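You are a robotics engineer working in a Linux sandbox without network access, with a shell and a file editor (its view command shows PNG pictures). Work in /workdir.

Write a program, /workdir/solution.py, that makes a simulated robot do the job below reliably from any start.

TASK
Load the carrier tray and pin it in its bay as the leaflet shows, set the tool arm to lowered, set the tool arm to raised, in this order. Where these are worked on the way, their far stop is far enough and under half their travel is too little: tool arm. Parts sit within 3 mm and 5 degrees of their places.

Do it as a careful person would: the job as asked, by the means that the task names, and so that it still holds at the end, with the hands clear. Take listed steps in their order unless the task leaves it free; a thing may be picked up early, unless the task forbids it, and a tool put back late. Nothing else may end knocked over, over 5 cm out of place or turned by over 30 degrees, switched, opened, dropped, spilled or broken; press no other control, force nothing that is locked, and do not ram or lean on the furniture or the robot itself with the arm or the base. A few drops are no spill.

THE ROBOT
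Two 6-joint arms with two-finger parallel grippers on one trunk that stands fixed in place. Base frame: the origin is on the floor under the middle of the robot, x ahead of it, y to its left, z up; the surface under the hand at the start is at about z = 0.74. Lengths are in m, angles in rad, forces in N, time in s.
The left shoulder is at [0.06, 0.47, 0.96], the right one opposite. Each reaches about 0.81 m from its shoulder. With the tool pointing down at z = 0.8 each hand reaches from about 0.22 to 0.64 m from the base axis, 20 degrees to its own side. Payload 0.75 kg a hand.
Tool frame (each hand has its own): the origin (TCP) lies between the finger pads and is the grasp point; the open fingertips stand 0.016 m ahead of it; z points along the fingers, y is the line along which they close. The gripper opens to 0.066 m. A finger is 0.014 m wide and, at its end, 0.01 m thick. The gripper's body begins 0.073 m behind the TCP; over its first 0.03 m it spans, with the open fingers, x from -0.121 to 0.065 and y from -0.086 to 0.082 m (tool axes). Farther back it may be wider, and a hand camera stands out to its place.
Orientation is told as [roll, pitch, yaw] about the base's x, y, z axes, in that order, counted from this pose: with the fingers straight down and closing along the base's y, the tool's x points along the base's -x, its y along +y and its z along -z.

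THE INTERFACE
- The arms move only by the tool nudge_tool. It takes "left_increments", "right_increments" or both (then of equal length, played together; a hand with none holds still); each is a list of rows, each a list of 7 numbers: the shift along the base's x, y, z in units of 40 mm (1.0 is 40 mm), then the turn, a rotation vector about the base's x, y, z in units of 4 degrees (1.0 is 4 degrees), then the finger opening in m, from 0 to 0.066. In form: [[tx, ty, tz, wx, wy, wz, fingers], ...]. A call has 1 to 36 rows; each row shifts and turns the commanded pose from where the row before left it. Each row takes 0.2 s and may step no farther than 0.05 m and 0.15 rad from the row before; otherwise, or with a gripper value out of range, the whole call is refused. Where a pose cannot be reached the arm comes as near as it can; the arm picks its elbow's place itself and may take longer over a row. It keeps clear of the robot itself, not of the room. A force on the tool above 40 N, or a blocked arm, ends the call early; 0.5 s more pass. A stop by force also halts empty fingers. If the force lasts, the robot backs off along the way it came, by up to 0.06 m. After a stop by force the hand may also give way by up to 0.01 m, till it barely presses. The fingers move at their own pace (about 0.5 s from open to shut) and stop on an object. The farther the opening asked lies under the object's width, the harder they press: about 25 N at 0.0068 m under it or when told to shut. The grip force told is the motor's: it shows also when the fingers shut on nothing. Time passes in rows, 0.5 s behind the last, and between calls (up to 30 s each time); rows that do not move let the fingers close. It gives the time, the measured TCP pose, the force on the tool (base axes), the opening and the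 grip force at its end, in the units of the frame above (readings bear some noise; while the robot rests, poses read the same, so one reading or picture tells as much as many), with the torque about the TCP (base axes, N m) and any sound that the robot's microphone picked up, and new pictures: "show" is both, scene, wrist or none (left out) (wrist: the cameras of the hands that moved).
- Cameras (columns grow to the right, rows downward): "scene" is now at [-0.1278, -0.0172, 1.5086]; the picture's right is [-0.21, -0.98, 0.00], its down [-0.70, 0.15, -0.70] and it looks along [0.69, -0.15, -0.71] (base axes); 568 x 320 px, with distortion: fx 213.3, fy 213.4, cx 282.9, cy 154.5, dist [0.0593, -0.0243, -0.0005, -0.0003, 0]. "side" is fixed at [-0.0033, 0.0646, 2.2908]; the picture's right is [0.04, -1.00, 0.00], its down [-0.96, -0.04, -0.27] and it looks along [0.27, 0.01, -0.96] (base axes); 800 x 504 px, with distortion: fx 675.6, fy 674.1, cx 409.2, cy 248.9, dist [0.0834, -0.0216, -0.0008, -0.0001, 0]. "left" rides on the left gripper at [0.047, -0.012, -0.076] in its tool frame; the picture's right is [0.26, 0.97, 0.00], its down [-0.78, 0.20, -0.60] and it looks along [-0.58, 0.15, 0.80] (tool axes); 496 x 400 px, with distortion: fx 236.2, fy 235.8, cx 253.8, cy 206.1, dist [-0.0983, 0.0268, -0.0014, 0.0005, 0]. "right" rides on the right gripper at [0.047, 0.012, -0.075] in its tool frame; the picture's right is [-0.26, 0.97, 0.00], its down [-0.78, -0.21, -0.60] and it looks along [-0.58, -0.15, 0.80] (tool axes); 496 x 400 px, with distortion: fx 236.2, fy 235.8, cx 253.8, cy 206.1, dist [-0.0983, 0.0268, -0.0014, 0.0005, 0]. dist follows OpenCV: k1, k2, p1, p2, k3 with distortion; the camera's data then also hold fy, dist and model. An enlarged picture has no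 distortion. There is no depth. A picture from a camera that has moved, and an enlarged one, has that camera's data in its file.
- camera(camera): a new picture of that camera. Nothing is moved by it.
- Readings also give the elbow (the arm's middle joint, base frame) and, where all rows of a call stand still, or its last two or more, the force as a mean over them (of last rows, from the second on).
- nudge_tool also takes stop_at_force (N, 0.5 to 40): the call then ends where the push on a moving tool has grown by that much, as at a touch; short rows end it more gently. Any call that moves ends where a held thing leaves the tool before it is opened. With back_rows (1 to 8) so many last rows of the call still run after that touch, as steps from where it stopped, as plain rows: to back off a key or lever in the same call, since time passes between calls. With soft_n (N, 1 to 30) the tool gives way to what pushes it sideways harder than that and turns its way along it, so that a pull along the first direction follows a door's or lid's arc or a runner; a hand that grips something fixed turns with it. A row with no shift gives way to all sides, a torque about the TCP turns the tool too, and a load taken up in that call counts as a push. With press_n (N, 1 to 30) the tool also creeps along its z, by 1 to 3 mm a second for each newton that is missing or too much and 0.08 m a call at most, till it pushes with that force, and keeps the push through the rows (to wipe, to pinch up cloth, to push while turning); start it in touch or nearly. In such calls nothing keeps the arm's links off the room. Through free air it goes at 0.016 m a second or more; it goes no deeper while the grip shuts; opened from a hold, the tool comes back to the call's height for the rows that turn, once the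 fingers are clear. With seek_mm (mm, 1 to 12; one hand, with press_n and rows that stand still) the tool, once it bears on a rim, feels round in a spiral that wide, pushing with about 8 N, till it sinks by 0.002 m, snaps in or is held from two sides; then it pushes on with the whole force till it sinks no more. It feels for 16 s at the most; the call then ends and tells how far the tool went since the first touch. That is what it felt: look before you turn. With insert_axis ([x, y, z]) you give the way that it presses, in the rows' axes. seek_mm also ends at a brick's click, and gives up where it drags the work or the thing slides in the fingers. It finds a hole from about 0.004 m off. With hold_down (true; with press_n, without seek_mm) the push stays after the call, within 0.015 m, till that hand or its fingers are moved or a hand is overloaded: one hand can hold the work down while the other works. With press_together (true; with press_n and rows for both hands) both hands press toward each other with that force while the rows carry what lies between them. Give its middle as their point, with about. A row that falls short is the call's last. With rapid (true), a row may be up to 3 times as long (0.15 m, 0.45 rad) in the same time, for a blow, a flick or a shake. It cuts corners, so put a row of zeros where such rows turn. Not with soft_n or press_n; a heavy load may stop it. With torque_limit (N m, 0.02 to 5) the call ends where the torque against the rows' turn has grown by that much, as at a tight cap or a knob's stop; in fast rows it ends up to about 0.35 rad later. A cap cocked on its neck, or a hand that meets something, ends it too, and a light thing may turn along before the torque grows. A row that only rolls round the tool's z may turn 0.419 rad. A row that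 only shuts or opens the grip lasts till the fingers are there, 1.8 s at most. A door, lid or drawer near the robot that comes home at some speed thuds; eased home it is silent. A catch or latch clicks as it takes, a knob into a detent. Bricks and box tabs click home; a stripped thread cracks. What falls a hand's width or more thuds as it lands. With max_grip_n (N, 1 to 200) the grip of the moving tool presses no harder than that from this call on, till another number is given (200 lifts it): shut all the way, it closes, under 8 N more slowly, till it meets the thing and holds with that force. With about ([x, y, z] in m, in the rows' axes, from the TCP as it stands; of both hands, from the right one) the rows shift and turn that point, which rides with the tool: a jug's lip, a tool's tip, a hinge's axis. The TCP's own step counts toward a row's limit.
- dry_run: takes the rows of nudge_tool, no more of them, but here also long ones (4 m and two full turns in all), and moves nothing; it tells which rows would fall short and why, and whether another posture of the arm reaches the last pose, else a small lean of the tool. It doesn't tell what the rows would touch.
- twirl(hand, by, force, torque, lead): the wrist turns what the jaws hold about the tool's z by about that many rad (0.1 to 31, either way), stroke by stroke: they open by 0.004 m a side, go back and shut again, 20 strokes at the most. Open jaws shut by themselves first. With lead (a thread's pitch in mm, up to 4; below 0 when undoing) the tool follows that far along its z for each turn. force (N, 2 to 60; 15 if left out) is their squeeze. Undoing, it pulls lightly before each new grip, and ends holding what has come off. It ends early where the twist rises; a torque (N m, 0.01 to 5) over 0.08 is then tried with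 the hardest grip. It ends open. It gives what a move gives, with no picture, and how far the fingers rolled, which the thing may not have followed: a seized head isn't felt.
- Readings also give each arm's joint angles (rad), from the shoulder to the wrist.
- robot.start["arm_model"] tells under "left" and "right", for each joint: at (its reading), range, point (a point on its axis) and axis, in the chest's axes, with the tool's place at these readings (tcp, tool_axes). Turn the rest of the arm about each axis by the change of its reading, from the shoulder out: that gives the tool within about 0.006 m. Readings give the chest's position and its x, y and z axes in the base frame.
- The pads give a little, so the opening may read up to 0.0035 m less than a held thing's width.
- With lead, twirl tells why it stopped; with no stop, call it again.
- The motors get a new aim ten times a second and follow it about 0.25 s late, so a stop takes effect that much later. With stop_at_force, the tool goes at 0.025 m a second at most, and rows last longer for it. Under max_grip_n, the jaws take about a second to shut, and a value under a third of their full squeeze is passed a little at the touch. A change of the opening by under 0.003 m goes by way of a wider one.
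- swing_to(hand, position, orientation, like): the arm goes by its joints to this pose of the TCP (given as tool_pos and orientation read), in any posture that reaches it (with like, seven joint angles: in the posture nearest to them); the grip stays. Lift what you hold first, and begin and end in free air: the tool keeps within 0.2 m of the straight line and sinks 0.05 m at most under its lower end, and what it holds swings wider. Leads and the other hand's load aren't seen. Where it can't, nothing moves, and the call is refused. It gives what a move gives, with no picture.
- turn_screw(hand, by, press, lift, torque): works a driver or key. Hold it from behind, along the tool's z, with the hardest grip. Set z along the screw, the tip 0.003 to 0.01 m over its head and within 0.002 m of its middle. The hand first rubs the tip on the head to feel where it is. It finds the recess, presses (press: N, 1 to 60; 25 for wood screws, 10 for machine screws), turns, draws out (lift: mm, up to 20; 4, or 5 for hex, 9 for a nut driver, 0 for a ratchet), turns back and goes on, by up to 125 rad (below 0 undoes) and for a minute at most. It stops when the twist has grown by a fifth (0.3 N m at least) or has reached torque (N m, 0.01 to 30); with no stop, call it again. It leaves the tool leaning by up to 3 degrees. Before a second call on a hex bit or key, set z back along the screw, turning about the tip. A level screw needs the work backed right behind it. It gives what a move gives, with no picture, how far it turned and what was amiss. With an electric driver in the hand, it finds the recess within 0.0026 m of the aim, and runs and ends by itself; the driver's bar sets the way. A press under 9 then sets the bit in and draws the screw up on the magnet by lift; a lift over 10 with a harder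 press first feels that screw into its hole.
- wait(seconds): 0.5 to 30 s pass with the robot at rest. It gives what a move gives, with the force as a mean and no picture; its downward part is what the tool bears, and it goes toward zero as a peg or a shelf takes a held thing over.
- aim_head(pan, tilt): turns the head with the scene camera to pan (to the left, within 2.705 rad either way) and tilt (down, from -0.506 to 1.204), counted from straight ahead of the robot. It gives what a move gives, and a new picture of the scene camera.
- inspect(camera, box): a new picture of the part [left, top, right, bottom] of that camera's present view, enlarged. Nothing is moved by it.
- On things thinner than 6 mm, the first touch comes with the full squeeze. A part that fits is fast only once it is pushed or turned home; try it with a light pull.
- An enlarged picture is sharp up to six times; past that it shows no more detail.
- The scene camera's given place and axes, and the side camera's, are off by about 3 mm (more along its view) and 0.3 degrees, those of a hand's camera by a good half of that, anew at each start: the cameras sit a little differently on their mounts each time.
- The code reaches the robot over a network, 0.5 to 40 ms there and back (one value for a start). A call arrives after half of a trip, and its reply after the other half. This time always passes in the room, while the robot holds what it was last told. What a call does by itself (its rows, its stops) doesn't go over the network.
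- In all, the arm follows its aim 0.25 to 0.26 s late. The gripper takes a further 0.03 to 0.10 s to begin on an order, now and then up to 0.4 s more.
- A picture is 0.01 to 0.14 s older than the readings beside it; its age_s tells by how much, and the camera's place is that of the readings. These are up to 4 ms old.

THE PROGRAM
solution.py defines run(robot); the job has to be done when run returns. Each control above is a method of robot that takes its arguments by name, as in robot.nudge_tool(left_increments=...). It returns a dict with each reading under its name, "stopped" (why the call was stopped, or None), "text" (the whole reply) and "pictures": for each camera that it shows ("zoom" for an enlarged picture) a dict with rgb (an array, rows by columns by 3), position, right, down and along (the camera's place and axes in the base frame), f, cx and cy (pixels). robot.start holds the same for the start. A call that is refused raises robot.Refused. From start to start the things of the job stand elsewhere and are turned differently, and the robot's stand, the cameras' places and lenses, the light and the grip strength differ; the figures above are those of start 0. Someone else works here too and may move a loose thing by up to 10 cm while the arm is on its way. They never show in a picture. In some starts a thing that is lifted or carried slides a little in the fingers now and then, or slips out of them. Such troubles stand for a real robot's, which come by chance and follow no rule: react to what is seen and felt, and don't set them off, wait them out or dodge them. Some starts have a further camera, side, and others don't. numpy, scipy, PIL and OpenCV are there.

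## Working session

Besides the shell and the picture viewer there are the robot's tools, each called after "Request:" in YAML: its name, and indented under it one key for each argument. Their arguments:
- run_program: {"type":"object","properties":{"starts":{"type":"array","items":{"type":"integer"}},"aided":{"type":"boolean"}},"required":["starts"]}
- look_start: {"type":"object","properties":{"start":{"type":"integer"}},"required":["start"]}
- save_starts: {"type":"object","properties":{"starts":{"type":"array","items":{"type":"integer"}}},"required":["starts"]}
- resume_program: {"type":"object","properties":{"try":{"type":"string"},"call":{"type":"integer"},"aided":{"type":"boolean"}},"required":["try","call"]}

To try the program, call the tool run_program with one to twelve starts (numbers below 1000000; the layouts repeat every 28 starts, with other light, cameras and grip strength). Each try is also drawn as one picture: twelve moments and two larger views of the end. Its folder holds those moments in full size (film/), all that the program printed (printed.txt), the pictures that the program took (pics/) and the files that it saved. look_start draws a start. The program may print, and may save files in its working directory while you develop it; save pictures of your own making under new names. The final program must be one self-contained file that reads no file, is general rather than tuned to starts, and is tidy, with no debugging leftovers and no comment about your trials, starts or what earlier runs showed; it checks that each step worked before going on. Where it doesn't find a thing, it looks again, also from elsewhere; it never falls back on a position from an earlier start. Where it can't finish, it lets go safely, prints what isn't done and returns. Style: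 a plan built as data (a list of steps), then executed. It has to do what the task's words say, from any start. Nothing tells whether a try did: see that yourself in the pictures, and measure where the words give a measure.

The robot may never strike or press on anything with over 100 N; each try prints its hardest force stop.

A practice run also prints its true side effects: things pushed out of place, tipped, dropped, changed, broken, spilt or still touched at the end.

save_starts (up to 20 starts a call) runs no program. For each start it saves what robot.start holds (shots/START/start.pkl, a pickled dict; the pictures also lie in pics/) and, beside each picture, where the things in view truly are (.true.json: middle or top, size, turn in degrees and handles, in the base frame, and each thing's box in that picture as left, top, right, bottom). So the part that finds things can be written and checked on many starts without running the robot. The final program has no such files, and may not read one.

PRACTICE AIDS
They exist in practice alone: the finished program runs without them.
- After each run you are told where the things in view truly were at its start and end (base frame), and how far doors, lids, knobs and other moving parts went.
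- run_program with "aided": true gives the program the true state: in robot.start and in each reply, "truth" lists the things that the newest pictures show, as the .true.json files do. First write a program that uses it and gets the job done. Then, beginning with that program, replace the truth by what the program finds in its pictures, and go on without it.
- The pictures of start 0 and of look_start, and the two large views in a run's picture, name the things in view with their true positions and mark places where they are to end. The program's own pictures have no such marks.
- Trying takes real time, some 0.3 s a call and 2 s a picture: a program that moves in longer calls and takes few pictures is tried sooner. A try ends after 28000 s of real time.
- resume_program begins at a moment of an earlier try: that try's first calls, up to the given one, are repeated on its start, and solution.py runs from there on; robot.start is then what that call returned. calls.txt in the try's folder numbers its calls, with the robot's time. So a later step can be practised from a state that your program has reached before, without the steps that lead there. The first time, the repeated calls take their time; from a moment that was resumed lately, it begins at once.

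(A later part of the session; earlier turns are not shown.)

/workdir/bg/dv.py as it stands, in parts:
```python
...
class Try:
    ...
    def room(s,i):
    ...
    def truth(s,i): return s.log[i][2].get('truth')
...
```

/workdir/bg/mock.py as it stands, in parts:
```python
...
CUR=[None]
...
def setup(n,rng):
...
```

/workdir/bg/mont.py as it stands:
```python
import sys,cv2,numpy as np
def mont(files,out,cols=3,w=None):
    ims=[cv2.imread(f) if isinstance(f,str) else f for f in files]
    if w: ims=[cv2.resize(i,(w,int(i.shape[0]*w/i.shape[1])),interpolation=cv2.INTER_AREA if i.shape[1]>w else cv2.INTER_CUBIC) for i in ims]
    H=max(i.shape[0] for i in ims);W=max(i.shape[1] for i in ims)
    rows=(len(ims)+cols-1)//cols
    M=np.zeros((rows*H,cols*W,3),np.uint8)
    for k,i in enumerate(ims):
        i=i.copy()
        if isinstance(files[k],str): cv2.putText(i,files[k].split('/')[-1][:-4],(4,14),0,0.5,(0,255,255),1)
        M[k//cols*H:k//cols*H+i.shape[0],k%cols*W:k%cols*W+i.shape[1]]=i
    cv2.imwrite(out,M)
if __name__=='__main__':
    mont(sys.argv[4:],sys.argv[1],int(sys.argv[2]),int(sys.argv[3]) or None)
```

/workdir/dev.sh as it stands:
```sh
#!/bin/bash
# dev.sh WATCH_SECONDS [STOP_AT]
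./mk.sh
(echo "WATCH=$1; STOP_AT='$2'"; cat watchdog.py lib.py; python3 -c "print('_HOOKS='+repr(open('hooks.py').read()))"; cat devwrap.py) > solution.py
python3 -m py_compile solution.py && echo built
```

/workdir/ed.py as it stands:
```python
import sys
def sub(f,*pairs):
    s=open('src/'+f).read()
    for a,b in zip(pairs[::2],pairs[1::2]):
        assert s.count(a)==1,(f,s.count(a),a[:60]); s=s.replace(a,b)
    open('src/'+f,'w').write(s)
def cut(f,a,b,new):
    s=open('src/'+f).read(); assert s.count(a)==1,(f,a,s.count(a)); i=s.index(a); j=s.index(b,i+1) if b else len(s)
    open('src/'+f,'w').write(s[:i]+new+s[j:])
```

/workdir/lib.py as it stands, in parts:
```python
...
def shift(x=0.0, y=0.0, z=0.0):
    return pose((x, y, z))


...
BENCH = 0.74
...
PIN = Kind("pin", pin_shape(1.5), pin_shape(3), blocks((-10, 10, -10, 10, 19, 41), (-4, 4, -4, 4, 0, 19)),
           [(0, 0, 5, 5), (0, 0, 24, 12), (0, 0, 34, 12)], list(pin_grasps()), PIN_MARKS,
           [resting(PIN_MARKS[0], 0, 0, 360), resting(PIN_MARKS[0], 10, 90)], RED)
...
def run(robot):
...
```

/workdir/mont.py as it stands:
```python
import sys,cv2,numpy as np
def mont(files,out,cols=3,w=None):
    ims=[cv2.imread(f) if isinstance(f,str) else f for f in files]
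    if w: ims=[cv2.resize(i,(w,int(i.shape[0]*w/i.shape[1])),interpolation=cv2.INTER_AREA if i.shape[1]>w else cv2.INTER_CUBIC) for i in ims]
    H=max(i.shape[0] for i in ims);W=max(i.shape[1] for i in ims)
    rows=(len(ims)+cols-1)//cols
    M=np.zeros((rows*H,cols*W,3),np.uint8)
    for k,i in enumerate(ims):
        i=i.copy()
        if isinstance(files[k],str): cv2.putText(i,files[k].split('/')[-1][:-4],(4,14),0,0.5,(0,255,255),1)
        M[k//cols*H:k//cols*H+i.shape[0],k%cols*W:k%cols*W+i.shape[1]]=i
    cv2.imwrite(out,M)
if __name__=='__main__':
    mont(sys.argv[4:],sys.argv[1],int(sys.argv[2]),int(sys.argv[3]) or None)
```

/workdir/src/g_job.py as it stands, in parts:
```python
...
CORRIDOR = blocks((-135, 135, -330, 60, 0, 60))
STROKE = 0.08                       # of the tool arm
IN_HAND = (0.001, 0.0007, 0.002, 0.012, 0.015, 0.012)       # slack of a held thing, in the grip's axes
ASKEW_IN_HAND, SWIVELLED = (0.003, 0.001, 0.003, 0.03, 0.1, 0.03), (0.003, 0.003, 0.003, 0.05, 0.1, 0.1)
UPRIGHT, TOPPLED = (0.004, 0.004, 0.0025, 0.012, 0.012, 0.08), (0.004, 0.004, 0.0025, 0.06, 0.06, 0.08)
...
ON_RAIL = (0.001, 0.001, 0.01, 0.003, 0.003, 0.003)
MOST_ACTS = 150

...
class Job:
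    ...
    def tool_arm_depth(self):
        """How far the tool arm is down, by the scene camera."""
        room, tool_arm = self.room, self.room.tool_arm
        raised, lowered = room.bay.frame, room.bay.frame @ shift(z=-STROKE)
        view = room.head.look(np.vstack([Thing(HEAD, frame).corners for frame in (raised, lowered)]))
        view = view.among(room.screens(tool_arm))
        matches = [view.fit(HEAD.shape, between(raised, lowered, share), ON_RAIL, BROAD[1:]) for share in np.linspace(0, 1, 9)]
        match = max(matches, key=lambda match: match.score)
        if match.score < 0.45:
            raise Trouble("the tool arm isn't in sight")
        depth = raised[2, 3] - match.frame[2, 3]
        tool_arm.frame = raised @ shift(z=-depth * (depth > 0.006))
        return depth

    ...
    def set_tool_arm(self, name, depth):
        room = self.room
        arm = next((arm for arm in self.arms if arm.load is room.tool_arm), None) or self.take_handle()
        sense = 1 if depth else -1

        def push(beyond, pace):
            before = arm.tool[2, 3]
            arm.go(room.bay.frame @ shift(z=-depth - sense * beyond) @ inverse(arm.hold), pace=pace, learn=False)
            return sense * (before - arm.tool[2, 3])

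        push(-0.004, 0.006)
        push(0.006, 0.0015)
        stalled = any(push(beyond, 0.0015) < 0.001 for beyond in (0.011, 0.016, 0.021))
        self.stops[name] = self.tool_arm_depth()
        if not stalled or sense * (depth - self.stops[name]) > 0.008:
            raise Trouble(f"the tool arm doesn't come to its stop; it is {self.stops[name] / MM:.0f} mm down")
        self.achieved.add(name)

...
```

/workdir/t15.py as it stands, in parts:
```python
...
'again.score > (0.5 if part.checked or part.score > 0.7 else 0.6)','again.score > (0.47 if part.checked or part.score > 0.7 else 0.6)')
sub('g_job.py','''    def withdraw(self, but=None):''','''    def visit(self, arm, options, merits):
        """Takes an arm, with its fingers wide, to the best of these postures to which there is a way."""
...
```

```bash
cd /workdir; grep -B32 -A12 "TROUBLE" runs/028_start116/dev.txt | cut -c1-260; echo ======; grep -B30 -A8 "TROUBLE the pin" runs/028_start121/dev.txt | cut -c1-260
```

```text
[224 817s]     go miss [ 1.1 -0.2  0.5] [-0.2 -0.2  0. ] F [-0.2 -0.5 -5.6]
[225 819s]     hold 0.88 0.83 moved [0.4 1.1 -0.1|0.7 0.3 -0.0] vs grasp [0.1 -0.0 -0.3|0.6 0.3 -0.0]
[227 826s]     hold 0.87 0.83 moved [0.0 0.3 -0.3|0.4 0.1 0.2] vs grasp [0.1 0.3 -0.6|1.0 0.4 0.2]
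[228 827s]     go miss [-0.1  0.  -1.5] [-0.   0.2  0.2] F [-0.8 -1.8  1.6]
[229 828s]     go miss [-0.1 -0.1  2. ] [ 0.  -0.1 -0.1] F [1.6 4.6 4.3]
[231 829s]   grip 0.022 gap 21.9
[232 830s]     go miss [-0.9  2.6  1.5] [0.4 0.5 0.3] F [-1.4 -4.  -6.3]
[232 830s] STEP load coil 6 6
[232 833s]   hop black coil left final 1.9 from [388.8 9.3 750.0|-0.0 -0.0 -120.0] to [487.6 424.9 751.9|-0.3 -0.3 -18.1] lean 15 w 0.0065 gc 0.17
[237 845s]   parts [('pin', 0.82, '', [421, -83, 764], 1), ('blu', 0.78, 'cs', [553, 404, 782], 0), ('bla', 0.89, 'cs', [539, 362, 782], 0), ('blu', 0.77, 'cs', [423, 400, 782], 0), ('red', 0.85, 'cs', [437, 442, 782], 0), ('red', 0.85, 'cs', [481, 381, 782], 
[238 846s]     go miss [-1.7 -2.2  0.4] [0.  0.1 0.1] F [-5.9  9.   1.7]
[239 848s]     measure black coil 0.77 1.0 moved [0.0 -0.3 1.5|0.3 0.0 0.1]
[240 848s]     go miss [-1.3 -0.9  1. ] [-0.2 -0.1 -0.1] F [-6.2  9.2  1.9]
[241 849s]     approach miss [0.3 0.3 0.5] joints [ 0.1 -1.8  2.1 -3.3 -1.7 -2.9]
[242 850s]   grip 0.0 gap 5.5
[243 851s]     go miss [ 0.9 -0.5 -2.1] [ 0.1 -0.2  0.2] F [ 0.2 -1.1 -5.7]
[244 853s]     hold 0.88 0.8 moved [-0.6 1.1 -0.6|0.6 0.3 0.0] vs grasp [-0.4 0.1 -1.1|0.4 0.3 0.0]
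[247 862s]     hold 0.77 0.8 moved [-0.2 0.1 -0.2|-0.2 0.1 0.1] vs grasp [-0.5 0.2 -1.3|0.2 0.4 0.2]
[247 863s]     tray 0.71 0.43 moved [-0.5 -0.5 -0.6|0.3 0.3 0.2] load in tray [-0.9 23.1 57.1|-0.4 -0.0 0.1]
[248 864s]     go miss [0.2 1.5 0.7] [0.  0.4 0.2] F [0.7 0.2 3.5]
[249 866s]     hold 0.78 0.79 moved [0.4 -0.4 0.8|-0.2 -0.3 -0.1] vs grasp [-0.1 -0.2 -0.5|0.0 0.1 0.1]
[249 867s]     tray 0.74 0.25 moved [-0.7 0.8 -1.5|-0.4 -0.0 -0.0] load in tray [0.5 22.0 35.3|0.1 0.2 0.2]
[250 868s]     approach miss [-0.6  1.1 -0.6] joints [-2.6  0.8  1.   1.7  0.8 -5.9]
[251 869s]     approach miss [-0.4  0.4  0.7] joints [ 0.1 -3.5  3.5 -2.5 -1.7 -0.9]
[252 871s]     hold 0.77 0.79 moved [0.1 -0.1 0.1|-0.2 -0.2 -0.1] vs grasp [-0.0 -0.4 -0.4|-0.2 -0.0 0.1]
[252 872s]     tray 0.68 0.25 moved [-0.1 0.2 0.1|0.1 -0.2 -0.1] load in tray [-0.1 22.2 29.7|-0.1 -0.0 -0.1]
[253 873s]     go miss [-0.2 -0.4  0.4] [-0.2  0.   0.1] F [ 0.8 -1.   4.3]
[254 875s]     go miss [ 0.7 -0.3  2.8] [ 0.  -0.3  0. ] F [0.8 0.2 8.3]
[256 877s]   grip 0.022 gap 22.2
[257 878s]     go miss [-0.1  0.8  2.7] [ 0.3 -0.2  0.5] F [ 1.5  0.  -5.9]
[258 879s]     tray 0.61 0.24 moved [-0.2 1.5 -2.0|-0.2 -0.0 -0.1]
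[258 887s]     measure black coil 0.68 0.84 moved [1.7 -3.3 4.0|-0.5 -0.5 -0.1]
[258 887s] TROUBLE the black coil doesn't sit right
[258 887s] STEP survey the bench 6
[261 898s]   tray [480.7 404.3 740.0|0.0 0.0 -18.3] in bay [-355.3 -79.8 0.0|0.0 0.0 71.9]
[269 959s]   parts [('bla', 0.89, 'cs', [539, 362, 782], 0), ('red', 0.85, 'cs', [437, 442, 782], 0), ('red', 0.85, 'cs', [481, 381, 782], 0), ('blu', 0.78, 'cs', [553, 404, 782], 0), ('blu', 0.77, 'cs', [424, 400, 782], 0), ('bla', 0.77, 's', [495, 423, 782],
[270 963s]   depth 3.6
[270 963s] STEP clear the tray's way 6
[270 967s]   hop pin right relay 3.8 from [421.5 -83.4 737.9|-0.1 -0.6 0.1] to [308.6 -150.4 740.0|0.0 0.0 90.0] lean 30 w 0.02 gc 0.2
[272 980s]   parts [('bla', 0.89, 'cs', [539, 362, 782], 0), ('red', 0.85, 'cs', [437, 442, 782], 0), ('red', 0.85, 'cs', [481, 381, 782], 0), ('blu', 0.78, 'cs', [553, 404, 782], 0), ('blu', 0.77, 'cs', [424, 400, 782], 0), ('bla', 0.77, 's', [495, 423, 782],
[273 981s]     go miss [-1.2 -2.1 -1.6] [-0.2  0.2  0.1] F [-7.9 -6.5  2.9]
[274 983s]     measure pin 0.76 1.0 moved [-0.1 -2.8 2.7|0.1 -0.1 -0.9]
[275 984s]     go miss [-1.  -1.8 -0.8] [ 0.  -0.1 -0. ] F [-6.7 -5.8  3.2]
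[276 985s]     approach miss [1.3 0.1 0.3] joints [  1.3   0.7  -5.6 -16.3  -0.6  18.1]
[277 986s]   grip 0.0 gap 18.5
======
[400 1182s]     go miss [-0.3 -0.3  0.7] [ 0.2  0.1 -0.2] F [3.  1.3 1.8]
[401 1183s]     measure pin 0.83 1.0 moved [0.3 2.2 1.2|0.4 -0.5 -0.0]
[402 1184s]     go miss [ 0.2 -0.2 -0.4] [ 0.2 -0.  -0.2] F [2.9 1.1 3.3]
[403 1185s]   grip 0.0 gap 18.4
[404 1186s]     go miss [1.4 1.2 1.2] [ 0.4 -0.1 -0.2] F [ 7.6  0.  -5.3]
[405 1187s]     hold 0.86 0.59 moved [-0.6 0.4 -0.4|-0.1 -0.0 0.0] vs grasp [0.0 0.6 -0.0|-0.0 0.1 0.2]
[408 1194s]     hold 0.74 0.56 moved [-0.5 -0.2 0.4|-0.1 0.2 -0.0] vs grasp [-0.5 0.4 0.4|-0.1 0.3 0.2]
[408 1195s]     tray 0.67 0.35 moved [0.0 -2.0 -0.2|-0.5 0.0 0.1] load in tray [-3.8 -141.9 31.8|-0.2 -0.2 -179.9]
[409 1196s]     go miss [-1.   3.2 -3.1] [ 0.6  0.6 -0.1] F [-1.8  5.2  3. ]
[410 1197s]     hold 0.69 0.57 moved [0.4 0.3 -0.1|-0.2 -0.2 0.0] vs grasp [-0.2 0.7 0.3|-0.3 0.1 0.2]
[410 1201s]     tray 0.61 0.22 moved [-1.1 0.0 -0.2|0.1 0.2 0.5] load in tray [-4.1 -143.2 15.3|1.0 0.8 179.4]
[411 1204s]     approach miss [-0.7  1.1 -2.3] joints [-0.7  1.8  3.4  2.8 -3.1 -1.9]
[412 1205s]     approach miss [-0.5  0.4 -1.5] joints [-0.4  1.   2.3  1.5 -3.4 -2.9]
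[413 1206s]     approach miss [ 0.1  0.1 -0.3] joints [ 0.4  1.3 -0.4 -2.3  1.5  2.1]
[414 1207s]     hold 0.71 0.56 moved [-0.0 0.2 0.3|-0.3 -0.3 0.0] vs grasp [-0.2 0.9 0.6|-0.6 -0.3 0.2]
[414 1207s]     tray 0.67 0.22 moved [1.5 -0.1 0.2|-0.1 -0.2 -0.5] load in tray [-0.3 -141.5 14.6|-1.0 0.7 -179.4]
[415 1209s]     go miss [ 0.3 -0.7  4.4] [ 0.  -0.1  0.1] F [-9.3 11.3 10. ]
[416 1210s]     go miss [-1.4  1.  -1.6] [ 0.4  0.5 -0.2] F [ 2.6 -3.1 -5.3]
[417 1211s]     go miss [ 1.  -1.6 -1.2] [-0.1 -0.1 -0.3] F [-0.8 -0.2  3.5]
[418 1212s]     hold 0.73 0.56 moved [0.1 0.3 0.1|-0.2 0.1 0.0] vs grasp [-0.1 1.2 0.7|-0.8 -0.2 0.2]
[418 1212s]     tray 0.7 0.23 moved [0.9 -0.5 -0.1|-0.1 -0.1 -0.4] load in tray [1.7 -140.3 16.7|-0.0 0.7 -179.9]
[419 1214s]     approach miss [-0.6 -0.1  0.8] joints [ 0.4 -2.4 -0.4  7.1  1.2 -8.8]
[420 1215s]     hold 0.77 0.57 moved [-0.0 -0.7 -0.3|0.2 0.0 0.0] vs grasp [-0.1 0.4 0.4|-0.6 -0.2 0.2]
[420 1215s]     tray 0.69 0.23 moved [0.1 0.1 -0.2|-0.1 -0.0 -0.1] load in tray [0.2 -141.7 15.4|-0.2 -0.5 -180.0]
[421 1216s]     go miss [-0.3  0.3  0.6] [0.1 0.1 0.2] F [-4.3  8.2  2. ]
[422 1218s]     go miss [0.  0.3 1.6] [-0.1  0.1  0.3] F [-3.6  5.7  3.6]
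[424 1220s]   grip 0.036 gap 35.6
[425 1221s]     go miss [-0.1 -0.   0.1] [-0.1  0.7 -0.2] F [ 3.8 -8.6 -4.9]
[426 1225s]     tray 0.56 0.41 moved [-0.6 -1.4 1.3|0.4 0.1 -0.2]
[426 1225s]     measure pin 0.87 0.56 moved [1.6 -0.8 -2.4|2.8 -0.0 -0.0]
[426 1225s] TROUBLE the pin doesn't sit right
[426 1225s] STEP survey the bench 6
[430 1234s]   tray [554.6 49.6 750.0|-0.0 -0.0 -90.3] in bay [0.8 -1.4 10.0|0.0 0.0 -0.3]
[438 1269s]   parts [('bla', 0.88, 'cs', [532, -19, 792], 0), ('bla', 0.86, 'cs', [577, 41, 792], 0), ('red', 0.85, 'cs', [532, 42, 792], 0), ('blu', 0.85, 'cs', [576, -19, 792], 0), ('red', 0.82, 'cs', [577, 102, 792], 0), ('blu', 0.79, 'cs', [533, 103, 792],
[439 1271s]   depth 2.0
[439 1271s] STEP lower the tool arm 4
[440 1273s]   depth 2.1
[443 1278s]     go miss [-0.7  0.6 -1.6] [-0.2 -0.1  0.3] F [-11.5  -3.9   1.5]
[444 1279s]     approach miss [0.8 1.  0.3] joints [ 1.4  2.6 -6.5 -1.2 -1.7  1.7]
```

```bash
cd /workdir; for d in runs/02[4-8]*; do echo -n "$d: "; grep " depth " $d/dev.txt | awk '{printf "%s ", $NF}'; echo; done
```

```text
runs/024_start1019: 
runs/024_start2030: 14.9 14.9 86.1 4.5 5.1 
runs/024_start3013: 3.7 84.9 3.0 3.6 
runs/024_start4023: 
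runs/024_start5004: 
runs/024_start6013: 
runs/024_start7022: 
runs/024_start8003: 3.9 84.1 3.1 3.9 
runs/025_start0: 
runs/026_start67: 4.5 4.4 4.6 4.6 83.9 3.6 4.5 4.6 
runs/026_start75: 4.4 4.4 4.4 4.3 85.0 3.3 4.4 4.4 
runs/026_start76: 3.1 2.8 3.1 3.0 84.7 2.6 2.9 2.8 
runs/026_start77: 3.5 3.8 3.6 3.7 3.7 3.6 84.4 3.5 3.8 3.8 
runs/026_start78: 3.1 3.1 3.1 3.1 3.1 85.6 2.6 3.1 3.1 
runs/026_start80: 1.2 1.2 1.2 1.2 
runs/026_start81: 3.1 3.1 3.0 3.1 82.6 2.3 3.0 3.1 
runs/026_start82: 5.4 5.4 5.4 5.4 5.4 5.4 85.0 4.6 5.4 5.4 
runs/027_start108: 1.5 1.5 1.5 1.5 84.6 1.4 1.4 1.4 
runs/027_start58: 4.6 4.5 4.4 4.6 84.6 3.7 4.4 4.4 
runs/027_start59: 4.8 4.8 4.8 4.7 84.7 3.8 4.8 4.8 
runs/027_start63: 3.7 3.7 3.8 3.7 84.7 3.4 3.6 3.6 
runs/027_start66: 2.5 2.6 2.5 2.5 83.6 2.5 2.5 2.6 
runs/027_start70: 3.9 3.8 3.8 3.9 83.9 3.3 3.7 3.5 
runs/027_start74: 4.3 4.5 4.5 4.4 4.4 4.5 84.1 3.3 4.4 4.4 
runs/027_start83: 3.0 2.9 3.0 
runs/028_start111: 4.3 4.3 4.7 4.3 84.6 3.8 4.4 4.4 5.3 5.2 5.3 
runs/028_start112: 4.1 4.2 4.1 4.1 84.3 3.8 4.1 4.0 
runs/028_start113: 2.9 3.2 3.3 3.2 82.9 2.5 3.3 3.4 
runs/028_start116: 3.5 3.6 3.5 3.7 3.6 84.5 3.2 3.7 3.7 
runs/028_start117: 4.7 4.8 4.7 4.7 85.0 4.3 4.7 4.7 
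runs/028_start118: 4.0 4.2 4.0 4.2 84.4 3.8 4.0 4.0 
runs/028_start120: 3.8 3.8 3.8 
runs/028_start121: 2.1 2.1 2.2 2.1 2.0 2.1 83.4 1.4 2.0 2.0 grep: runs/025_start0/dev.txt: No such file or directory
```

```bash
cd /workdir; rm -f pics/m.png; timeout 100 python3 sh.py 028_start116 "[256,257]" 2; grep -c . runs/028_start116/calls.txt; cat sh.py; python3 -c "
from dv import *
T=Try('028_start116'); print([i for i in T.views if 245<i<262])
T=Try('028_start121'); print([i for i in T.views if 405<i<430])"
```

```text
[257]
388
from dv import *
import sys
T=Try(sys.argv[1]); ids=eval(sys.argv[2]); ids=[i for i in ids if i in T.views]
ims=[T.show(i,1) for i in ids]
ims=[cv2.resize(im,(496,400)) for im in ims]
cols=int(sys.argv[3]) if len(sys.argv)>3 else 3
while len(ims)%cols: ims.append(ims[0]*0)
cv2.imwrite('pics/m.png',np.vstack([np.hstack(ims[k:k+cols]) for k in range(0,len(ims),cols)])); print(ids)
[246, 248, 251, 257, 259, 260, 261]
[407, 409, 413, 417, 419, 425, 428, 429]
```

```bash
cd /workdir; grep -n -A22 "^def head_shape" src/b_shapes.py; cat > t61.py <<'E'
from dv import *
import glob
for d in ['028_start111','028_start112','028_start113','028_start116','028_start117','028_start118','028_start121','027_start108','027_start58','026_start82']:
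    T=Try(d); t=[x for x in T.truth(0) if x['name']=='tool arm'][0]
    out=[]
    for i,w in T.views.items():
        f=[x[1] for x in w['things'] if x[0]=='tool arm']
        if f and w['eye']=='scene' and any(a['load']=='tool arm' for a in w['arms']): out.append(round((f[0][2,3]-BENCH)*1e3,1)); b=[x[1] for x in w['things'] if x[0]=='bay'][0]
    print(d,t['centre'],t['size'],t['foot_top_z'],out,b[:3,3]*1e3, w['head']*1e3)
E
timeout 300 python3 t61.py
```

```text
173:def head_shape(spacing):
174-    """The tool arm's head with its handle, in the bay's axes, when raised."""
175-    reach, half, height, radius = 169.5, 28.6, 198, 6.8     # of the handle
176-    shape = Shape((60, 0, height), spacing)
177-    shape.prism(oblong(-72, 102, -36, 36), 191, 202.5, ANY)
178-    shape.tube([(reach, 8 - half, height), (reach, half - 8, height)], radius, DARK)
179-    for y in (-half, half):
180-        shape.tube([(106, y, height), (reach - 8, y, height)], radius, DARK)
181-    return shape
182-
183-
184-def leaflet_shape(spacing):
185-    """The printed face of the leaflet with its drawing of the tray, from the middle of its lower edge."""
186-    tongue = closed(oblong(-88.8, -46.5, 15.6, 107.2), 0)
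187-    shape = Shape((-40, 150, 0), spacing)
188-    shape.rim(closed(oblong(-210, 210, 0, 306), 0), ANY)
189-    for path in (closed(oblong(-185.6, 54.6, 107.2, 228), 0), tongue[:3], tongue[3:]):
190-        shape.rim(path, CREAM)
191-    shape.rim(closed(oblong(-77.8, -57.5, 56.8, 89.5), 0), DARK)
192-    return shape
193-
194-
195-def rack_shape(spacing):Traceback (most recent call last):
  File "/workdir/t61.py", line 9, in <module>
    print(d,t['centre'],t['size'],t['foot_top_z'],out,b[:3,3]*1e3, w['head']*1e3)
                        ~^^^^^^^^
KeyError: 'size'
```

```bash
cd /workdir; sed -i "s/print(d,t\['centre'\],t\['size'\],t\['foot_top_z'\],out/print(d,t if d.endswith('111') else t['centre'],out/" t61.py; timeout 300 python3 t61.py; cat t4.py
```

```text
028_start111 {'name': 'tool arm', 'centre': [0.555, 0.029, 0.981], 'handles': [[0.555, -0.119, 0.938]], 'moves': 'slides', 'axis': [0.0, 0.0, -1.0], 'now': 0.0, 'shut_open': [0.0, 0.08]} [np.float64(2.0), np.float64(-84.6), np.float64(-0.0)] [556.59  47.19 740.  ] [0.76 1.78 2.26 2.87 2.36 0.52]
028_start112 [0.505, -0.021, 0.981] [np.float64(-3.5), np.float64(-84.3)] [508.22  -1.54 740.  ] [-1.19  0.54  5.02  1.21  2.65  0.78]
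028_start113 [0.505, -0.121, 0.981] [np.float64(-1.6), np.float64(-82.9)] [510.32 -98.89 740.  ] [-3.52 -0.76  3.54  0.15 -1.04 -0.77]
028_start116 [0.555, 0.029, 0.981] [np.float64(0.0), np.float64(-84.5)] [559.26  48.71 740.  ] [-3.5  -0.18  4.97  3.58 -1.92  0.18]
028_start117 [0.505, -0.021, 0.981] [np.float64(0.0), np.float64(-85.0)] [505.39  -0.13 740.  ] [ 0.86  0.13 -0.4  -3.14  3.88 -0.17]
028_start118 [0.555, 0.029, 0.981] [np.float64(-2.3), np.float64(-84.4)] [562.1   48.65 740.  ] [ 1.07  0.13  2.42 -6.34  5.16 -0.04]
028_start121 [0.555, 0.029, 0.981] [np.float64(1.4), np.float64(-83.4)] [555.98  50.35 740.  ] [-0.02 -0.    4.04 -1.   -1.83 -0.25]
027_start108 [0.505, -0.021, 0.981] [np.float64(0.0), np.float64(-84.6)] [507.07  -0.98 740.  ] [-2.66  1.12  3.11  0.9   1.87  1.36]
027_start58 [0.555, -0.071, 0.981] [np.float64(1.7), np.float64(-84.6)] [559.08 -52.54 740.  ] [ 1.93 -0.69  4.08  0.29  0.83 -1.23]
026_start82 [0.505, -0.021, 0.981] [np.float64(3.2), np.float64(-85.0)] [510.17  -3.18 740.  ] [-0.85  0.43  5.49 -4.59 -0.26 -1.05]
from dv import *
import sys
T=Try(sys.argv[1]); last=None
for i,(n,k,r) in enumerate(T.log):
    if isinstance(r,dict) and r.get('truth'):
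        tr=r['truth']; tr=tr if isinstance(tr,list) else sum(tr.values(),[])
        for t in tr:
            if t['name']==sys.argv[2]:
                c=(np.round(t['centre'],4).tolist(),t.get('yaw'))
                if c!=last: print(i,n,c)
                last=c
```

```bash
cd /workdir; for d in runs/02[6-8]*; do echo -n "$(grep -c STEP $d/dev.txt) "; done; echo; python3 - <<'E'
from ed import *
sub('g_job.py','shift(z=-depth * (depth > 0.006))','shift(z=-depth * (depth > DEPTH_DOUBT))',
'STROKE = 0.08                       # of the tool arm\n','STROKE = 0.08                       # of the tool arm\nDEPTH_DOUBT = 0.01                  # how far off the scene camera may be about its height\n',
'for beyond in (0.011, 0.016, 0.021))','for beyond in np.arange(0.011, 0.035, 0.005))',
'sense * (depth - self.stops[name]) > 0.008','sense * (depth - self.stops[name]) > DEPTH_DOUBT',
'MOST_ACTS = 150','MOST_ACTS = 90')
E
./mk.sh; OMP_NUM_THREADS=1 timeout 400 python3 mock.py "[8]" & OMP_NUM_THREADS=1 timeout 400 python3 mock.py "[108]"; wait; nproc; free -g | head -2
```

```text
25 25 26 28 31 25 27 28 26 29 25 28 26 25 33 11 27 24 26 25 24 23 23 30 
8 91s calls 229 rows 2524 gap 2 redL1/15 blaR>8/30 blaL0/15 bluL>8/45 bluL0/15 blaR>8/45 blaL2/15 bluR>7/65 bluL2/15 redR>7/30 redL2/15 pinL>10/45 traL0/0 traR1/10 pinR2/30 handler 90 
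108 92s calls 229 rows 2521 gap 3 bluL1/15 redR>8/30 redL0/15 blaL>8/45 blaL0/15 bluR>8/45 bluL2/15 redR>6/65 redL0/15 blaR>7/30 blaL2/15 pinL>14/90 traL0/0 traR1/10 pinL4/45 handler 90 
2
               total        used        free      shared  buff/cache   available
Mem:               3           0           2           0           0           3
```

```bash
cd /workdir; cat > t62.py <<'E'
import mock
from mock import *
T=Try('028_start120'); R0=T.room(sorted(T.views)[-1])
mock.OUT=[]; mock.MIN=[1]; rb,J=setup(8,np.random.default_rng(8)); CUR[0]=J; lib.Job=lambda r:J; R=J.room
for a in ('bay','rack','tray','leaflet','tool_arm','parts'): setattr(R,a,getattr(R0,a))
for p in R.parts: p.snug=p.kind is not PIN; p.checked=True
lib.run(rb); print(mock.OUT,mock.MIN)
E
OMP_NUM_THREADS=2 timeout 300 python3 t62.py; ./dev.sh 2700
```

```text
['pinL>13/110', 'traL0/0', 'traR1/10', 'pinL5/55', 'handler 90'] [np.float64(0.0006690554246306414)]
built
```

Request:
run_program:
  starts: [148,152,153,155,156,157,163,147]
  aided: true

```text
start 148: the program ran to its end; ended at 1299 s after 471 calls; force stops 0; side effects: none; picture: runs/029_start148/film.png
truly, at the start (base frame, m): carrier tray middle [0.419, 0.293, 0.758], turned 5.0 degrees; sample coil middle [0.448, -0.01, 0.783], turned -143.0 degrees; sample coil middle [0.472, 0.072, 0.783], turned 51.0 degrees; sample coil middle [0.594, -0.161, 0.773], turned 86.0 degrees; sample coil middle [0.435, -0.055, 0.783], turned -179.0 degrees; sample coil middle [0.375, 0.005, 0.783], turned 39.0 degrees; sample coil middle [0.455, -0.24, 0.773], turned 127.0 degrees; index pin middle [0.405, 0.108, 0.76], turned -178.0 degrees; tool arm middle [0.505, -0.021, 0.981], slid to 0.0 (shut 0.0,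 open 0.08); fourth feeler middle [0.483, 0.042, 0.913], slid to -0.0 (shut 0.0, open 0.007); sixth feeler middle [0.483, -0.08, 0.913], slid to -0.0 (shut 0.0, open 0.007)
truly, at the end (base frame, m): carrier tray middle [0.448, 0.0, 0.768], turned -90.0 degrees; sample coil middle [0.528, 0.06, 0.795], turned -90.0 degrees; sample coil middle [0.484, -0.062, 0.795], turned -90.0 degrees; sample coil middle [0.528, -0.061, 0.795], turned -90.0 degrees; sample coil middle [0.484, 0.06, 0.795], turned -90.0 degrees; sample coil middle [0.483, 0.0, 0.795], turned -90.0 degrees; sample coil middle [0.527, -0.001, 0.795], turned -90.0 degrees; index pin middle [0.363, 0.001, 0.761], turned -10.0 degrees; tool arm middle [0.505, -0.021, 0.981], slid to -0.0 (shut 0.0, open 0.08)
truly, parts that move: tool arm slides from 0 (shut) to 80 (open) mm: 0 at the start, 0 to 80 on the way, -0 at the end; fourth feeler slides from 0 (shut) to 7 (open) mm: -0 at the start, -0 to 3.2 on the way, -0 at the end; sixth feeler slides from 0 (shut) to 7 (open) mm: -0 at the start, -0 to 3.2 on the way, -0 at the end; first feeler slides from 0 (shut) to 7 (open) mm: -0 at the start, -0 to 3.2 on the way, -0 at the end; fifth feeler slides from 0 (shut) to 7 (open) mm: -0 at the start, -0 to 3.2 on the way, -0 at the end; third feeler slides from 0 (shut) to 7 (open) mm: -0 at the start, -0 to 3.2 on the way, -0 at the end; second feeler slides from 0 (shut) to 7 (open) mm: -0 at the start, -0 to 3.2 on the way, -0 at the end
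pin the tray: the pin doesn't go in
calls 472 real 1509 cpu 352

start 152: the program ran to its end; ended at 1071 s after 392 calls; force stops 0; side effects: none; picture: runs/029_start152/film.png
truly, at the start (base frame, m): carrier tray middle [0.385, 0.235, 0.758], turned -100.0 degrees; sample coil middle [0.317, -0.09, 0.783], turned 39.0 degrees; sample coil middle [0.43, -0.078, 0.783], turned 29.0 degrees; sample coil middle [0.439, -0.533, 0.773], turned 26.0 degrees; sample coil middle [0.567, -0.3, 0.773], turned 67.0 degrees; sample coil middle [0.47, -0.275, 0.773], turned -77.0 degrees; sample coil middle [0.462, -0.411, 0.773], turned 157.0 degrees; index pin middle [0.476, 0.076, 0.76], turned 138.0 degrees; tool arm middle [0.505, -0.121, 0.981], slid to 0.0 (shut 0.0, open 0.08); fourth feeler middle [0.483, -0.058, 0.913], slid to -0.0 (shut 0.0, open 0.007); fifth feeler middle [0.483, -0.119, 0.913], slid to -0.0 (shut 0.0, open 0.007)
truly, at the end (base frame, m): carrier tray middle [0.449, -0.099, 0.768], turned -90.0 degrees; sample coil middle [0.484, -0.099, 0.795], turned -90.0 degrees; sample coil middle [0.528, -0.098, 0.795], turned -90.0 degrees; sample coil middle [0.484, -0.038, 0.795], turned -90.0 degrees; sample coil middle [0.528, -0.159, 0.795], turned -90.0 degrees; sample coil middle [0.528, -0.038, 0.795], turned -90.0 degrees; sample coil middle [0.484, -0.16, 0.795], turned -90.0 degrees; index pin middle [0.363, -0.1, 0.761], turned 171.0 degrees; tool arm middle [0.505, -0.121, 0.981], slid to -0.0 (shut 0.0, open 0.08)
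truly, parts that move: tool arm slides from 0 (shut) to 80 (open) mm: 0 at the start, 0 to 80 on the way, -0 at the end; fourth feeler slides from 0 (shut) to 7 (open) mm: -0 at the start, -0 to 3.2 on the way, -0 at the end; fifth feeler slides from 0 (shut) to 7 (open) mm: -0 at the start, -0 to 3.2 on the way, -0 at the end; sixth feeler slides from 0 (shut) to 7 (open) mm: -0 at the start, -0 to 3.2 on the way, -0 at the end; first feeler slides from 0 (shut) to 7 (open) mm: -0 at the start, -0 to -0 on the way, -0 at the end; second feeler slides from 0 (shut) to 7 (open) mm: -0 at the start, -0 to 3.2 on the way, -0 at the end; third feeler slides from 0 (shut) to 7 (open) mm: -0 at the start, -0 to 3.2 on the way, -0 at the end
calls 393 real 1234 cpu 260

start 153: the program ran to its end; ended at 1129 s after 434 calls; force stops 0; side effects: none; picture: runs/029_start153/film.png
truly, at the start (base frame, m): carrier tray middle [0.421, 0.426, 0.758], turned -174.0 degrees; sample coil middle [0.345, 0.146, 0.783], turned 4.0 degrees; sample coil middle [0.374, 0.007, 0.783], turned -121.0 degrees; sample coil middle [0.535, 0.033, 0.783], turned 39.0 degrees; sample coil middle [0.418, 0.109, 0.783], turned 56.0 degrees; sample coil middle [0.508, -0.155, 0.773], turned -104.0 degrees; sample coil middle [0.544, -0.267, 0.773], turned 114.0 degrees; index pin middle [0.384, 0.275, 0.76], turned 153.0 degrees; tool arm middle [0.555, 0.029, 0.981], slid to 0.0 (shut 0.0, open 0.08); sixth feeler middle [0.533, -0.03, 0.913], slid to -0.0 (shut 0.0, open 0.007); fifth feeler middle [0.533, 0.031, 0.913], slid to -0.0 (shut 0.0, open 0.007)
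truly, at the end (base frame, m): carrier tray middle [0.498, 0.051, 0.768], turned -90.0 degrees; sample coil middle [0.578, 0.111, 0.795], turned -90.0 degrees; sample coil middle [0.578, 0.051, 0.795], turned -90.0 degrees; sample coil middle [0.533, 0.111, 0.795], turned -90.0 degrees; sample coil middle [0.577, -0.009, 0.795], turned -91.0 degrees; sample coil middle [0.533, 0.051, 0.795], turned -90.0 degrees; sample coil middle [0.533, -0.01, 0.795], turned -91.0 degrees; index pin middle [0.413, 0.051, 0.761], turned -28.0 degrees; tool arm middle [0.555, 0.029, 0.981], slid to 0.0 (shut 0.0, open 0.08)
truly, parts that move: tool arm slides from 0 (shut) to 80 (open) mm: 0 at the start, 0 to 80 on the way, 0 at the end; sixth feeler slides from 0 (shut) to 7 (open) mm: -0 at the start, -0 to 3.2 on the way, -0 at the end; fifth feeler slides from 0 (shut) to 7 (open) mm: -0 at the start, -0 to 3.2 on the way, -0 at the end; fourth feeler slides from 0 (shut) to 7 (open) mm: -0 at the start, -0 to 3.2 on the way, -0 at the end; first feeler slides from 0 (shut) to 7 (open) mm: -0 at the start, -0 to 3.2 on the way, -0 at the end; third feeler slides from 0 (shut) to 7 (open) mm: -0 at the start, -0 to 3.2 on the way, -0 at the end; second feeler slides from 0 (shut) to 7 (open) mm: -0 at the start, -0 to 3.2 on the way, -0 at the end
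load coil 6: the left arm was stopped: stopped in row 5 (left hand): the arm was blocked (forearm on something outside); the commanded pose is now the measured one
calls 435 real 1334 cpu 290

start 155: the program ran to its end; ended at 1127 s after 424 calls; force stops 0; side effects: none; picture: runs/029_start155/film.png
truly, at the start (base frame, m): carrier tray middle [0.494, 0.433, 0.758], turned -76.0 degrees; sample coil middle [0.328, -0.012, 0.783], turned -38.0 degrees; sample coil middle [0.48, -0.329, 0.773], turned 100.0 degrees; sample coil middle [0.54, -0.145, 0.773], turned -63.0 degrees; sample coil middle [0.485, 0.002, 0.783], turned -162.0 degrees; sample coil middle [0.343, -0.071, 0.783], turned 143.0 degrees; sample coil middle [0.426, -0.392, 0.773], turned 87.0 degrees; index pin middle [0.291, 0.055, 0.76], turned -18.0 degrees; tool arm middle [0.555, 0.029, 0.981], slid to 0.0 (shut 0.0, open 0.08); fourth feeler middle [0.533, 0.092, 0.913], slid to -0.0 (shut 0.0, open 0.007); fifth feeler middle [0.533, 0.031, 0.913], slid to -0.0 (shut 0.0, open 0.007)
truly, at the end (base frame, m): carrier tray middle [0.498, 0.05, 0.768], turned -90.0 degrees; sample coil middle [0.533, 0.05, 0.795], turned -89.0 degrees; sample coil middle [0.577, 0.05, 0.795], turned -89.0 degrees; sample coil middle [0.577, -0.012, 0.795], turned -90.0 degrees; sample coil middle [0.532, 0.111, 0.795], turned -90.0 degrees; sample coil middle [0.577, 0.11, 0.795], turned -90.0 degrees; sample coil middle [0.533, -0.01, 0.795], turned -89.0 degrees; index pin middle [0.413, 0.05, 0.761], turned -32.0 degrees; tool arm middle [0.555, 0.029, 0.981], slid to 0.0 (shut 0.0, open 0.08)
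truly, parts that move: tool arm slides from 0 (shut) to 80 (open) mm: 0 at the start, 0 to 80 on the way, 0 at the end; fourth feeler slides from 0 (shut) to 7 (open) mm: -0 at the start, -0 to 3.2 on the way, -0 at the end; fifth feeler slides from 0 (shut) to 7 (open) mm: -0 at the start, -0 to 3.2 on the way, -0 at the end; first feeler slides from 0 (shut) to 7 (open) mm: -0 at the start, -0 to -0 on the way, -0 at the end; third feeler slides from 0 (shut) to 7 (open) mm: -0 at the start, -0 to -0 on the way, -0 at the end; sixth feeler slides from 0 (shut) to 7 (open) mm: -0 at the start, -0 to 3.2 on the way, -0 at the end; second feeler slides from 0 (shut) to 7 (open) mm: -0 at the start, -0 to -0 on the way, -0 at the end
calls 425 real 1289 cpu 262

start 156: the program ran to its end; ended at 1283 s after 464 calls; force stops 0; side effects: none; picture: runs/029_start156/film.png
truly, at the start (base frame, m): carrier tray middle [0.429, 0.396, 0.758], turned 137.0 degrees; sample coil middle [0.485, 0.018, 0.783], turned 81.0 degrees; sample coil middle [0.539, -0.001, 0.783], turned 112.0 degrees; sample coil middle [0.475, -0.401, 0.773], turned -109.0 degrees; sample coil middle [0.307, -0.139, 0.773], turned 132.0 degrees; sample coil middle [0.385, -0.33, 0.773], turned 12.0 degrees; sample coil middle [0.543, -0.183, 0.773], turned -67.0 degrees; index pin middle [0.305, 0.194, 0.76], turned 39.0 degrees; tool arm middle [0.555, 0.029, 0.981], slid to 0.0 (shut 0.0, open 0.08); fourth feeler middle [0.533, 0.091, 0.913], slid to -0.0 (shut 0.0, open 0.007); fifth feeler middle [0.533, 0.03, 0.913], slid to -0.0 (shut 0.0, open 0.007)
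truly, at the end (base frame, m): carrier tray middle [0.498, 0.049, 0.768], turned -90.0 degrees; sample coil middle [0.577, 0.112, 0.795], turned -90.0 degrees; sample coil middle [0.577, 0.051, 0.795], turned -90.0 degrees; sample coil middle [0.532, 0.111, 0.795], turned -90.0 degrees; sample coil middle [0.577, -0.01, 0.795], turned -90.0 degrees; sample coil middle [0.533, 0.05, 0.795], turned -90.0 degrees; sample coil middle [0.533, -0.011, 0.795], turned -90.0 degrees; index pin middle [0.413, 0.049, 0.761], turned -8.0 degrees; tool arm middle [0.555, 0.029, 0.981], slid to 0.0 (shut 0.0, open 0.08)
truly, parts that move: tool arm slides from 0 (shut) to 80 (open) mm: 0 at the start, 0 to 80 on the way, 0 at the end; fourth feeler slides from 0 (shut) to 7 (open) mm: -0 at the start, -0 to 3.2 on the way, -0 at the end; fifth feeler slides from 0 (shut) to 7 (open) mm: -0 at the start, -0 to 3.2 on the way, -0 at the end; first feeler slides from 0 (shut) to 7 (open) mm: -0 at the start, -0 to -0 on the way, -0 at the end; sixth feeler slides from 0 (shut) to 7 (open) mm: -0 at the start, -0 to 3.2 on the way, -0 at the end; third feeler slides from 0 (shut) to 7 (open) mm: -0 at the start, -0 to -0 on the way, -0 at the end; second feeler slides from 0 (shut) to 7 (open) mm: -0 at the start, -0 to -0 on the way, -0 at the end
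bring the tray to the bay: the left arm was stopped: stopped in row 1 (left hand): the held thing left the tool; the commanded pose is now the measured one
calls 465 real 1450 cpu 317

start 157: the program ran to its end; ended at 1162 s after 430 calls; force stops 0; side effects: none; picture: runs/029_start157/film.png
truly, at the start (base frame, m): carrier tray middle [0.451, 0.259, 0.758], turned -116.0 degrees; sample coil middle [0.306, -0.21, 0.773], turned -127.0 degrees; sample coil middle [0.475, -0.255, 0.773], turned 169.0 degrees; sample coil middle [0.472, -0.079, 0.783], turned -67.0 degrees; sample coil middle [0.399, -0.122, 0.783], turned -18.0 degrees; sample coil middle [0.338, -0.484, 0.773], turned -97.0 degrees; sample coil middle [0.379, -0.032, 0.783], turned 24.0 degrees; index pin middle [0.258, 0.139, 0.76], turned 126.0 degrees; tool arm middle [0.505, -0.071, 0.981], slid to 0.0 (shut 0.0, open 0.08); fourth feeler middle [0.483, -0.009, 0.913], slid to -0.0 (shut 0.0, open 0.007)
truly, at the end (base frame, m): carrier tray middle [0.449, -0.049, 0.768], turned -90.0 degrees; sample coil middle [0.528, 0.013, 0.795], turned -90.0 degrees; sample coil middle [0.527, -0.048, 0.795], turned -90.0 degrees; sample coil middle [0.528, -0.109, 0.795], turned -90.0 degrees; sample coil middle [0.484, 0.013, 0.795], turned -90.0 degrees; sample coil middle [0.483, -0.049, 0.795], turned -90.0 degrees; sample coil middle [0.484, -0.109, 0.795], turned -90.0 degrees; index pin middle [0.363, -0.05, 0.761], turned -52.0 degrees; tool arm middle [0.505, -0.071, 0.981], slid to 0.0 (shut 0.0, open 0.08)
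truly, parts that move: tool arm slides from 0 (shut) to 80 (open) mm: 0 at the start, 0 to 80 on the way, 0 at the end; fourth feeler slides from 0 (shut) to 7 (open) mm: -0 at the start, -0 to 3.2 on the way, -0 at the end; fifth feeler slides from 0 (shut) to 7 (open) mm: -0 at the start, -0 to 3.2 on the way, -0 at the end; first feeler slides from 0 (shut) to 7 (open) mm: -0 at the start, -0 to 3.2 on the way, -0 at the end; sixth feeler slides from 0 (shut) to 7 (open) mm: -0 at the start, -0 to 3.2 on the way, -0 at the end; second feeler slides from 0 (shut) to 7 (open) mm: -0 at the start, -0 to 3.2 on the way, -0 at the end; third feeler slides from 0 (shut) to 7 (open) mm: -0 at the start, -0 to 3.2 on the way, -0 at the end
calls 431 real 1327 cpu 279

start 163: the program ran to its end; ended at 1138 s after 415 calls; force stops 0; side effects: none; picture: runs/029_start163/film.png
truly, at the start (base frame, m): carrier tray middle [0.467, 0.244, 0.758], turned 112.0 degrees; sample coil middle [0.377, -0.46, 0.773], turned 1.0 degrees; sample coil middle [0.593, -0.313, 0.773], turned 118.0 degrees; sample coil middle [0.575, -0.141, 0.783], turned -174.0 degrees; sample coil middle [0.478, -0.225, 0.773], turned -164.0 degrees; sample coil middle [0.527, -0.084, 0.783], turned 76.0 degrees; sample coil middle [0.289, -0.143, 0.773], turned 58.0 degrees; index pin middle [0.462, 0.076, 0.76], turned 117.0 degrees; tool arm middle [0.555, -0.071, 0.981], slid to 0.0 (shut 0.0, open 0.08); fourth feeler middle [0.533, -0.009, 0.913], slid to -0.0 (shut 0.0, open 0.007); fifth feeler middle [0.533, -0.07, 0.913], slid to -0.0 (shut 0.0, open 0.007)
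truly, at the end (base frame, m): carrier tray middle [0.498, -0.05, 0.768], turned -90.0 degrees; sample coil middle [0.577, 0.011, 0.795], turned -90.0 degrees; sample coil middle [0.533, -0.109, 0.795], turned -90.0 degrees; sample coil middle [0.533, 0.012, 0.795], turned -90.0 degrees; sample coil middle [0.577, -0.109, 0.795], turned -90.0 degrees; sample coil middle [0.533, -0.05, 0.795], turned -90.0 degrees; sample coil middle [0.577, -0.049, 0.795], turned -90.0 degrees; index pin middle [0.413, -0.05, 0.761], turned -88.0 degrees; tool arm middle [0.555, -0.071, 0.981], slid to 0.0 (shut 0.0, open 0.08)
truly, parts that move: tool arm slides from 0 (shut) to 80 (open) mm: 0 at the start, 0 to 80 on the way, 0 at the end; fourth feeler slides from 0 (shut) to 7 (open) mm: -0 at the start, -0 to 3.2 on the way, -0 at the end; fifth feeler slides from 0 (shut) to 7 (open) mm: -0 at the start, -0 to 3.2 on the way, -0 at the end; first feeler slides from 0 (shut) to 7 (open) mm: -0 at the start, -0 to -0 on the way, -0 at the end; sixth feeler slides from 0 (shut) to 7 (open) mm: -0 at the start, -0 to 3.2 on the way, -0 at the end; third feeler slides from 0 (shut) to 7 (open) mm: -0 at the start, -0 to -0 on the way, -0 at the end; second feeler slides from 0 (shut) to 7 (open) mm: -0 at the start, -0 to -0 on the way, -0 at the end
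calls 416 real 1333 cpu 285

start 147: the program ran to its end; ended at 1183 s after 423 calls; force stops 0; side effects: none; picture: runs/029_start147/film.png
truly, at the start (base frame, m): carrier tray middle [0.505, 0.3, 0.758], turned 31.0 degrees; sample coil middle [0.469, 0.006, 0.783], turned -151.0 degrees; sample coil middle [0.239, -0.348, 0.773], turned 96.0 degrees; sample coil middle [0.457, -0.169, 0.747], turned 138.0 degrees; sample coil middle [0.342, -0.164, 0.773], turned -72.0 degrees; sample coil middle [0.587, -0.164, 0.773], turned 6.0 degrees; sample coil middle [0.386, -0.053, 0.783], turned 13.0 degrees; index pin middle [0.304, 0.233, 0.76], turned -169.0 degrees; tool arm middle [0.505, -0.021, 0.981], slid to 0.0 (shut 0.0, open 0.08); fourth feeler middle [0.483, 0.042, 0.913], slid to -0.0 (shut 0.0, open 0.007); fifth feeler middle [0.483, -0.019, 0.913], slid to -0.0 (shut 0.0, open 0.007)
truly, at the end (base frame, m): carrier tray middle [0.448, 0.001, 0.768], turned -90.0 degrees; sample coil middle [0.483, 0.002, 0.795], turned -91.0 degrees; sample coil middle [0.483, -0.061, 0.795], turned -90.0 degrees; sample coil middle [0.527, -0.061, 0.795], turned -90.0 degrees; sample coil middle [0.483, 0.062, 0.795], turned -90.0 degrees; sample coil middle [0.528, 0.063, 0.795], turned -90.0 degrees; sample coil middle [0.527, 0.002, 0.795], turned -90.0 degrees; index pin middle [0.363, 0.0, 0.761], turned 102.0 degrees; tool arm middle [0.505, -0.021, 0.981], slid to 0.0 (shut 0.0, open 0.08)
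truly, parts that move: tool arm slides from 0 (shut) to 80 (open) mm: 0 at the start, 0 to 80 on the way, 0 at the end; fourth feeler slides from 0 (shut) to 7 (open) mm: -0 at the start, -0 to 3.2 on the way, -0 at the end; fifth feeler slides from 0 (shut) to 7 (open) mm: -0 at the start, -0 to 3.2 on the way, -0 at the end; sixth feeler slides from 0 (shut) to 7 (open) mm: -0 at the start, -0 to 3.2 on the way, -0 at the end; third feeler slides from 0 (shut) to 7 (open) mm: -0 at the start, -0 to 3.2 on the way, -0 at the end; second feeler slides from 0 (shut) to 7 (open) mm: -0 at the start, -0 to 3.2 on the way, -0 at the end; first feeler slides from 0 (shut) to 7 (open) mm: -0 at the start, -0 to 3.2 on the way, -0 at the end
calls 424 real 1376 cpu 301
```

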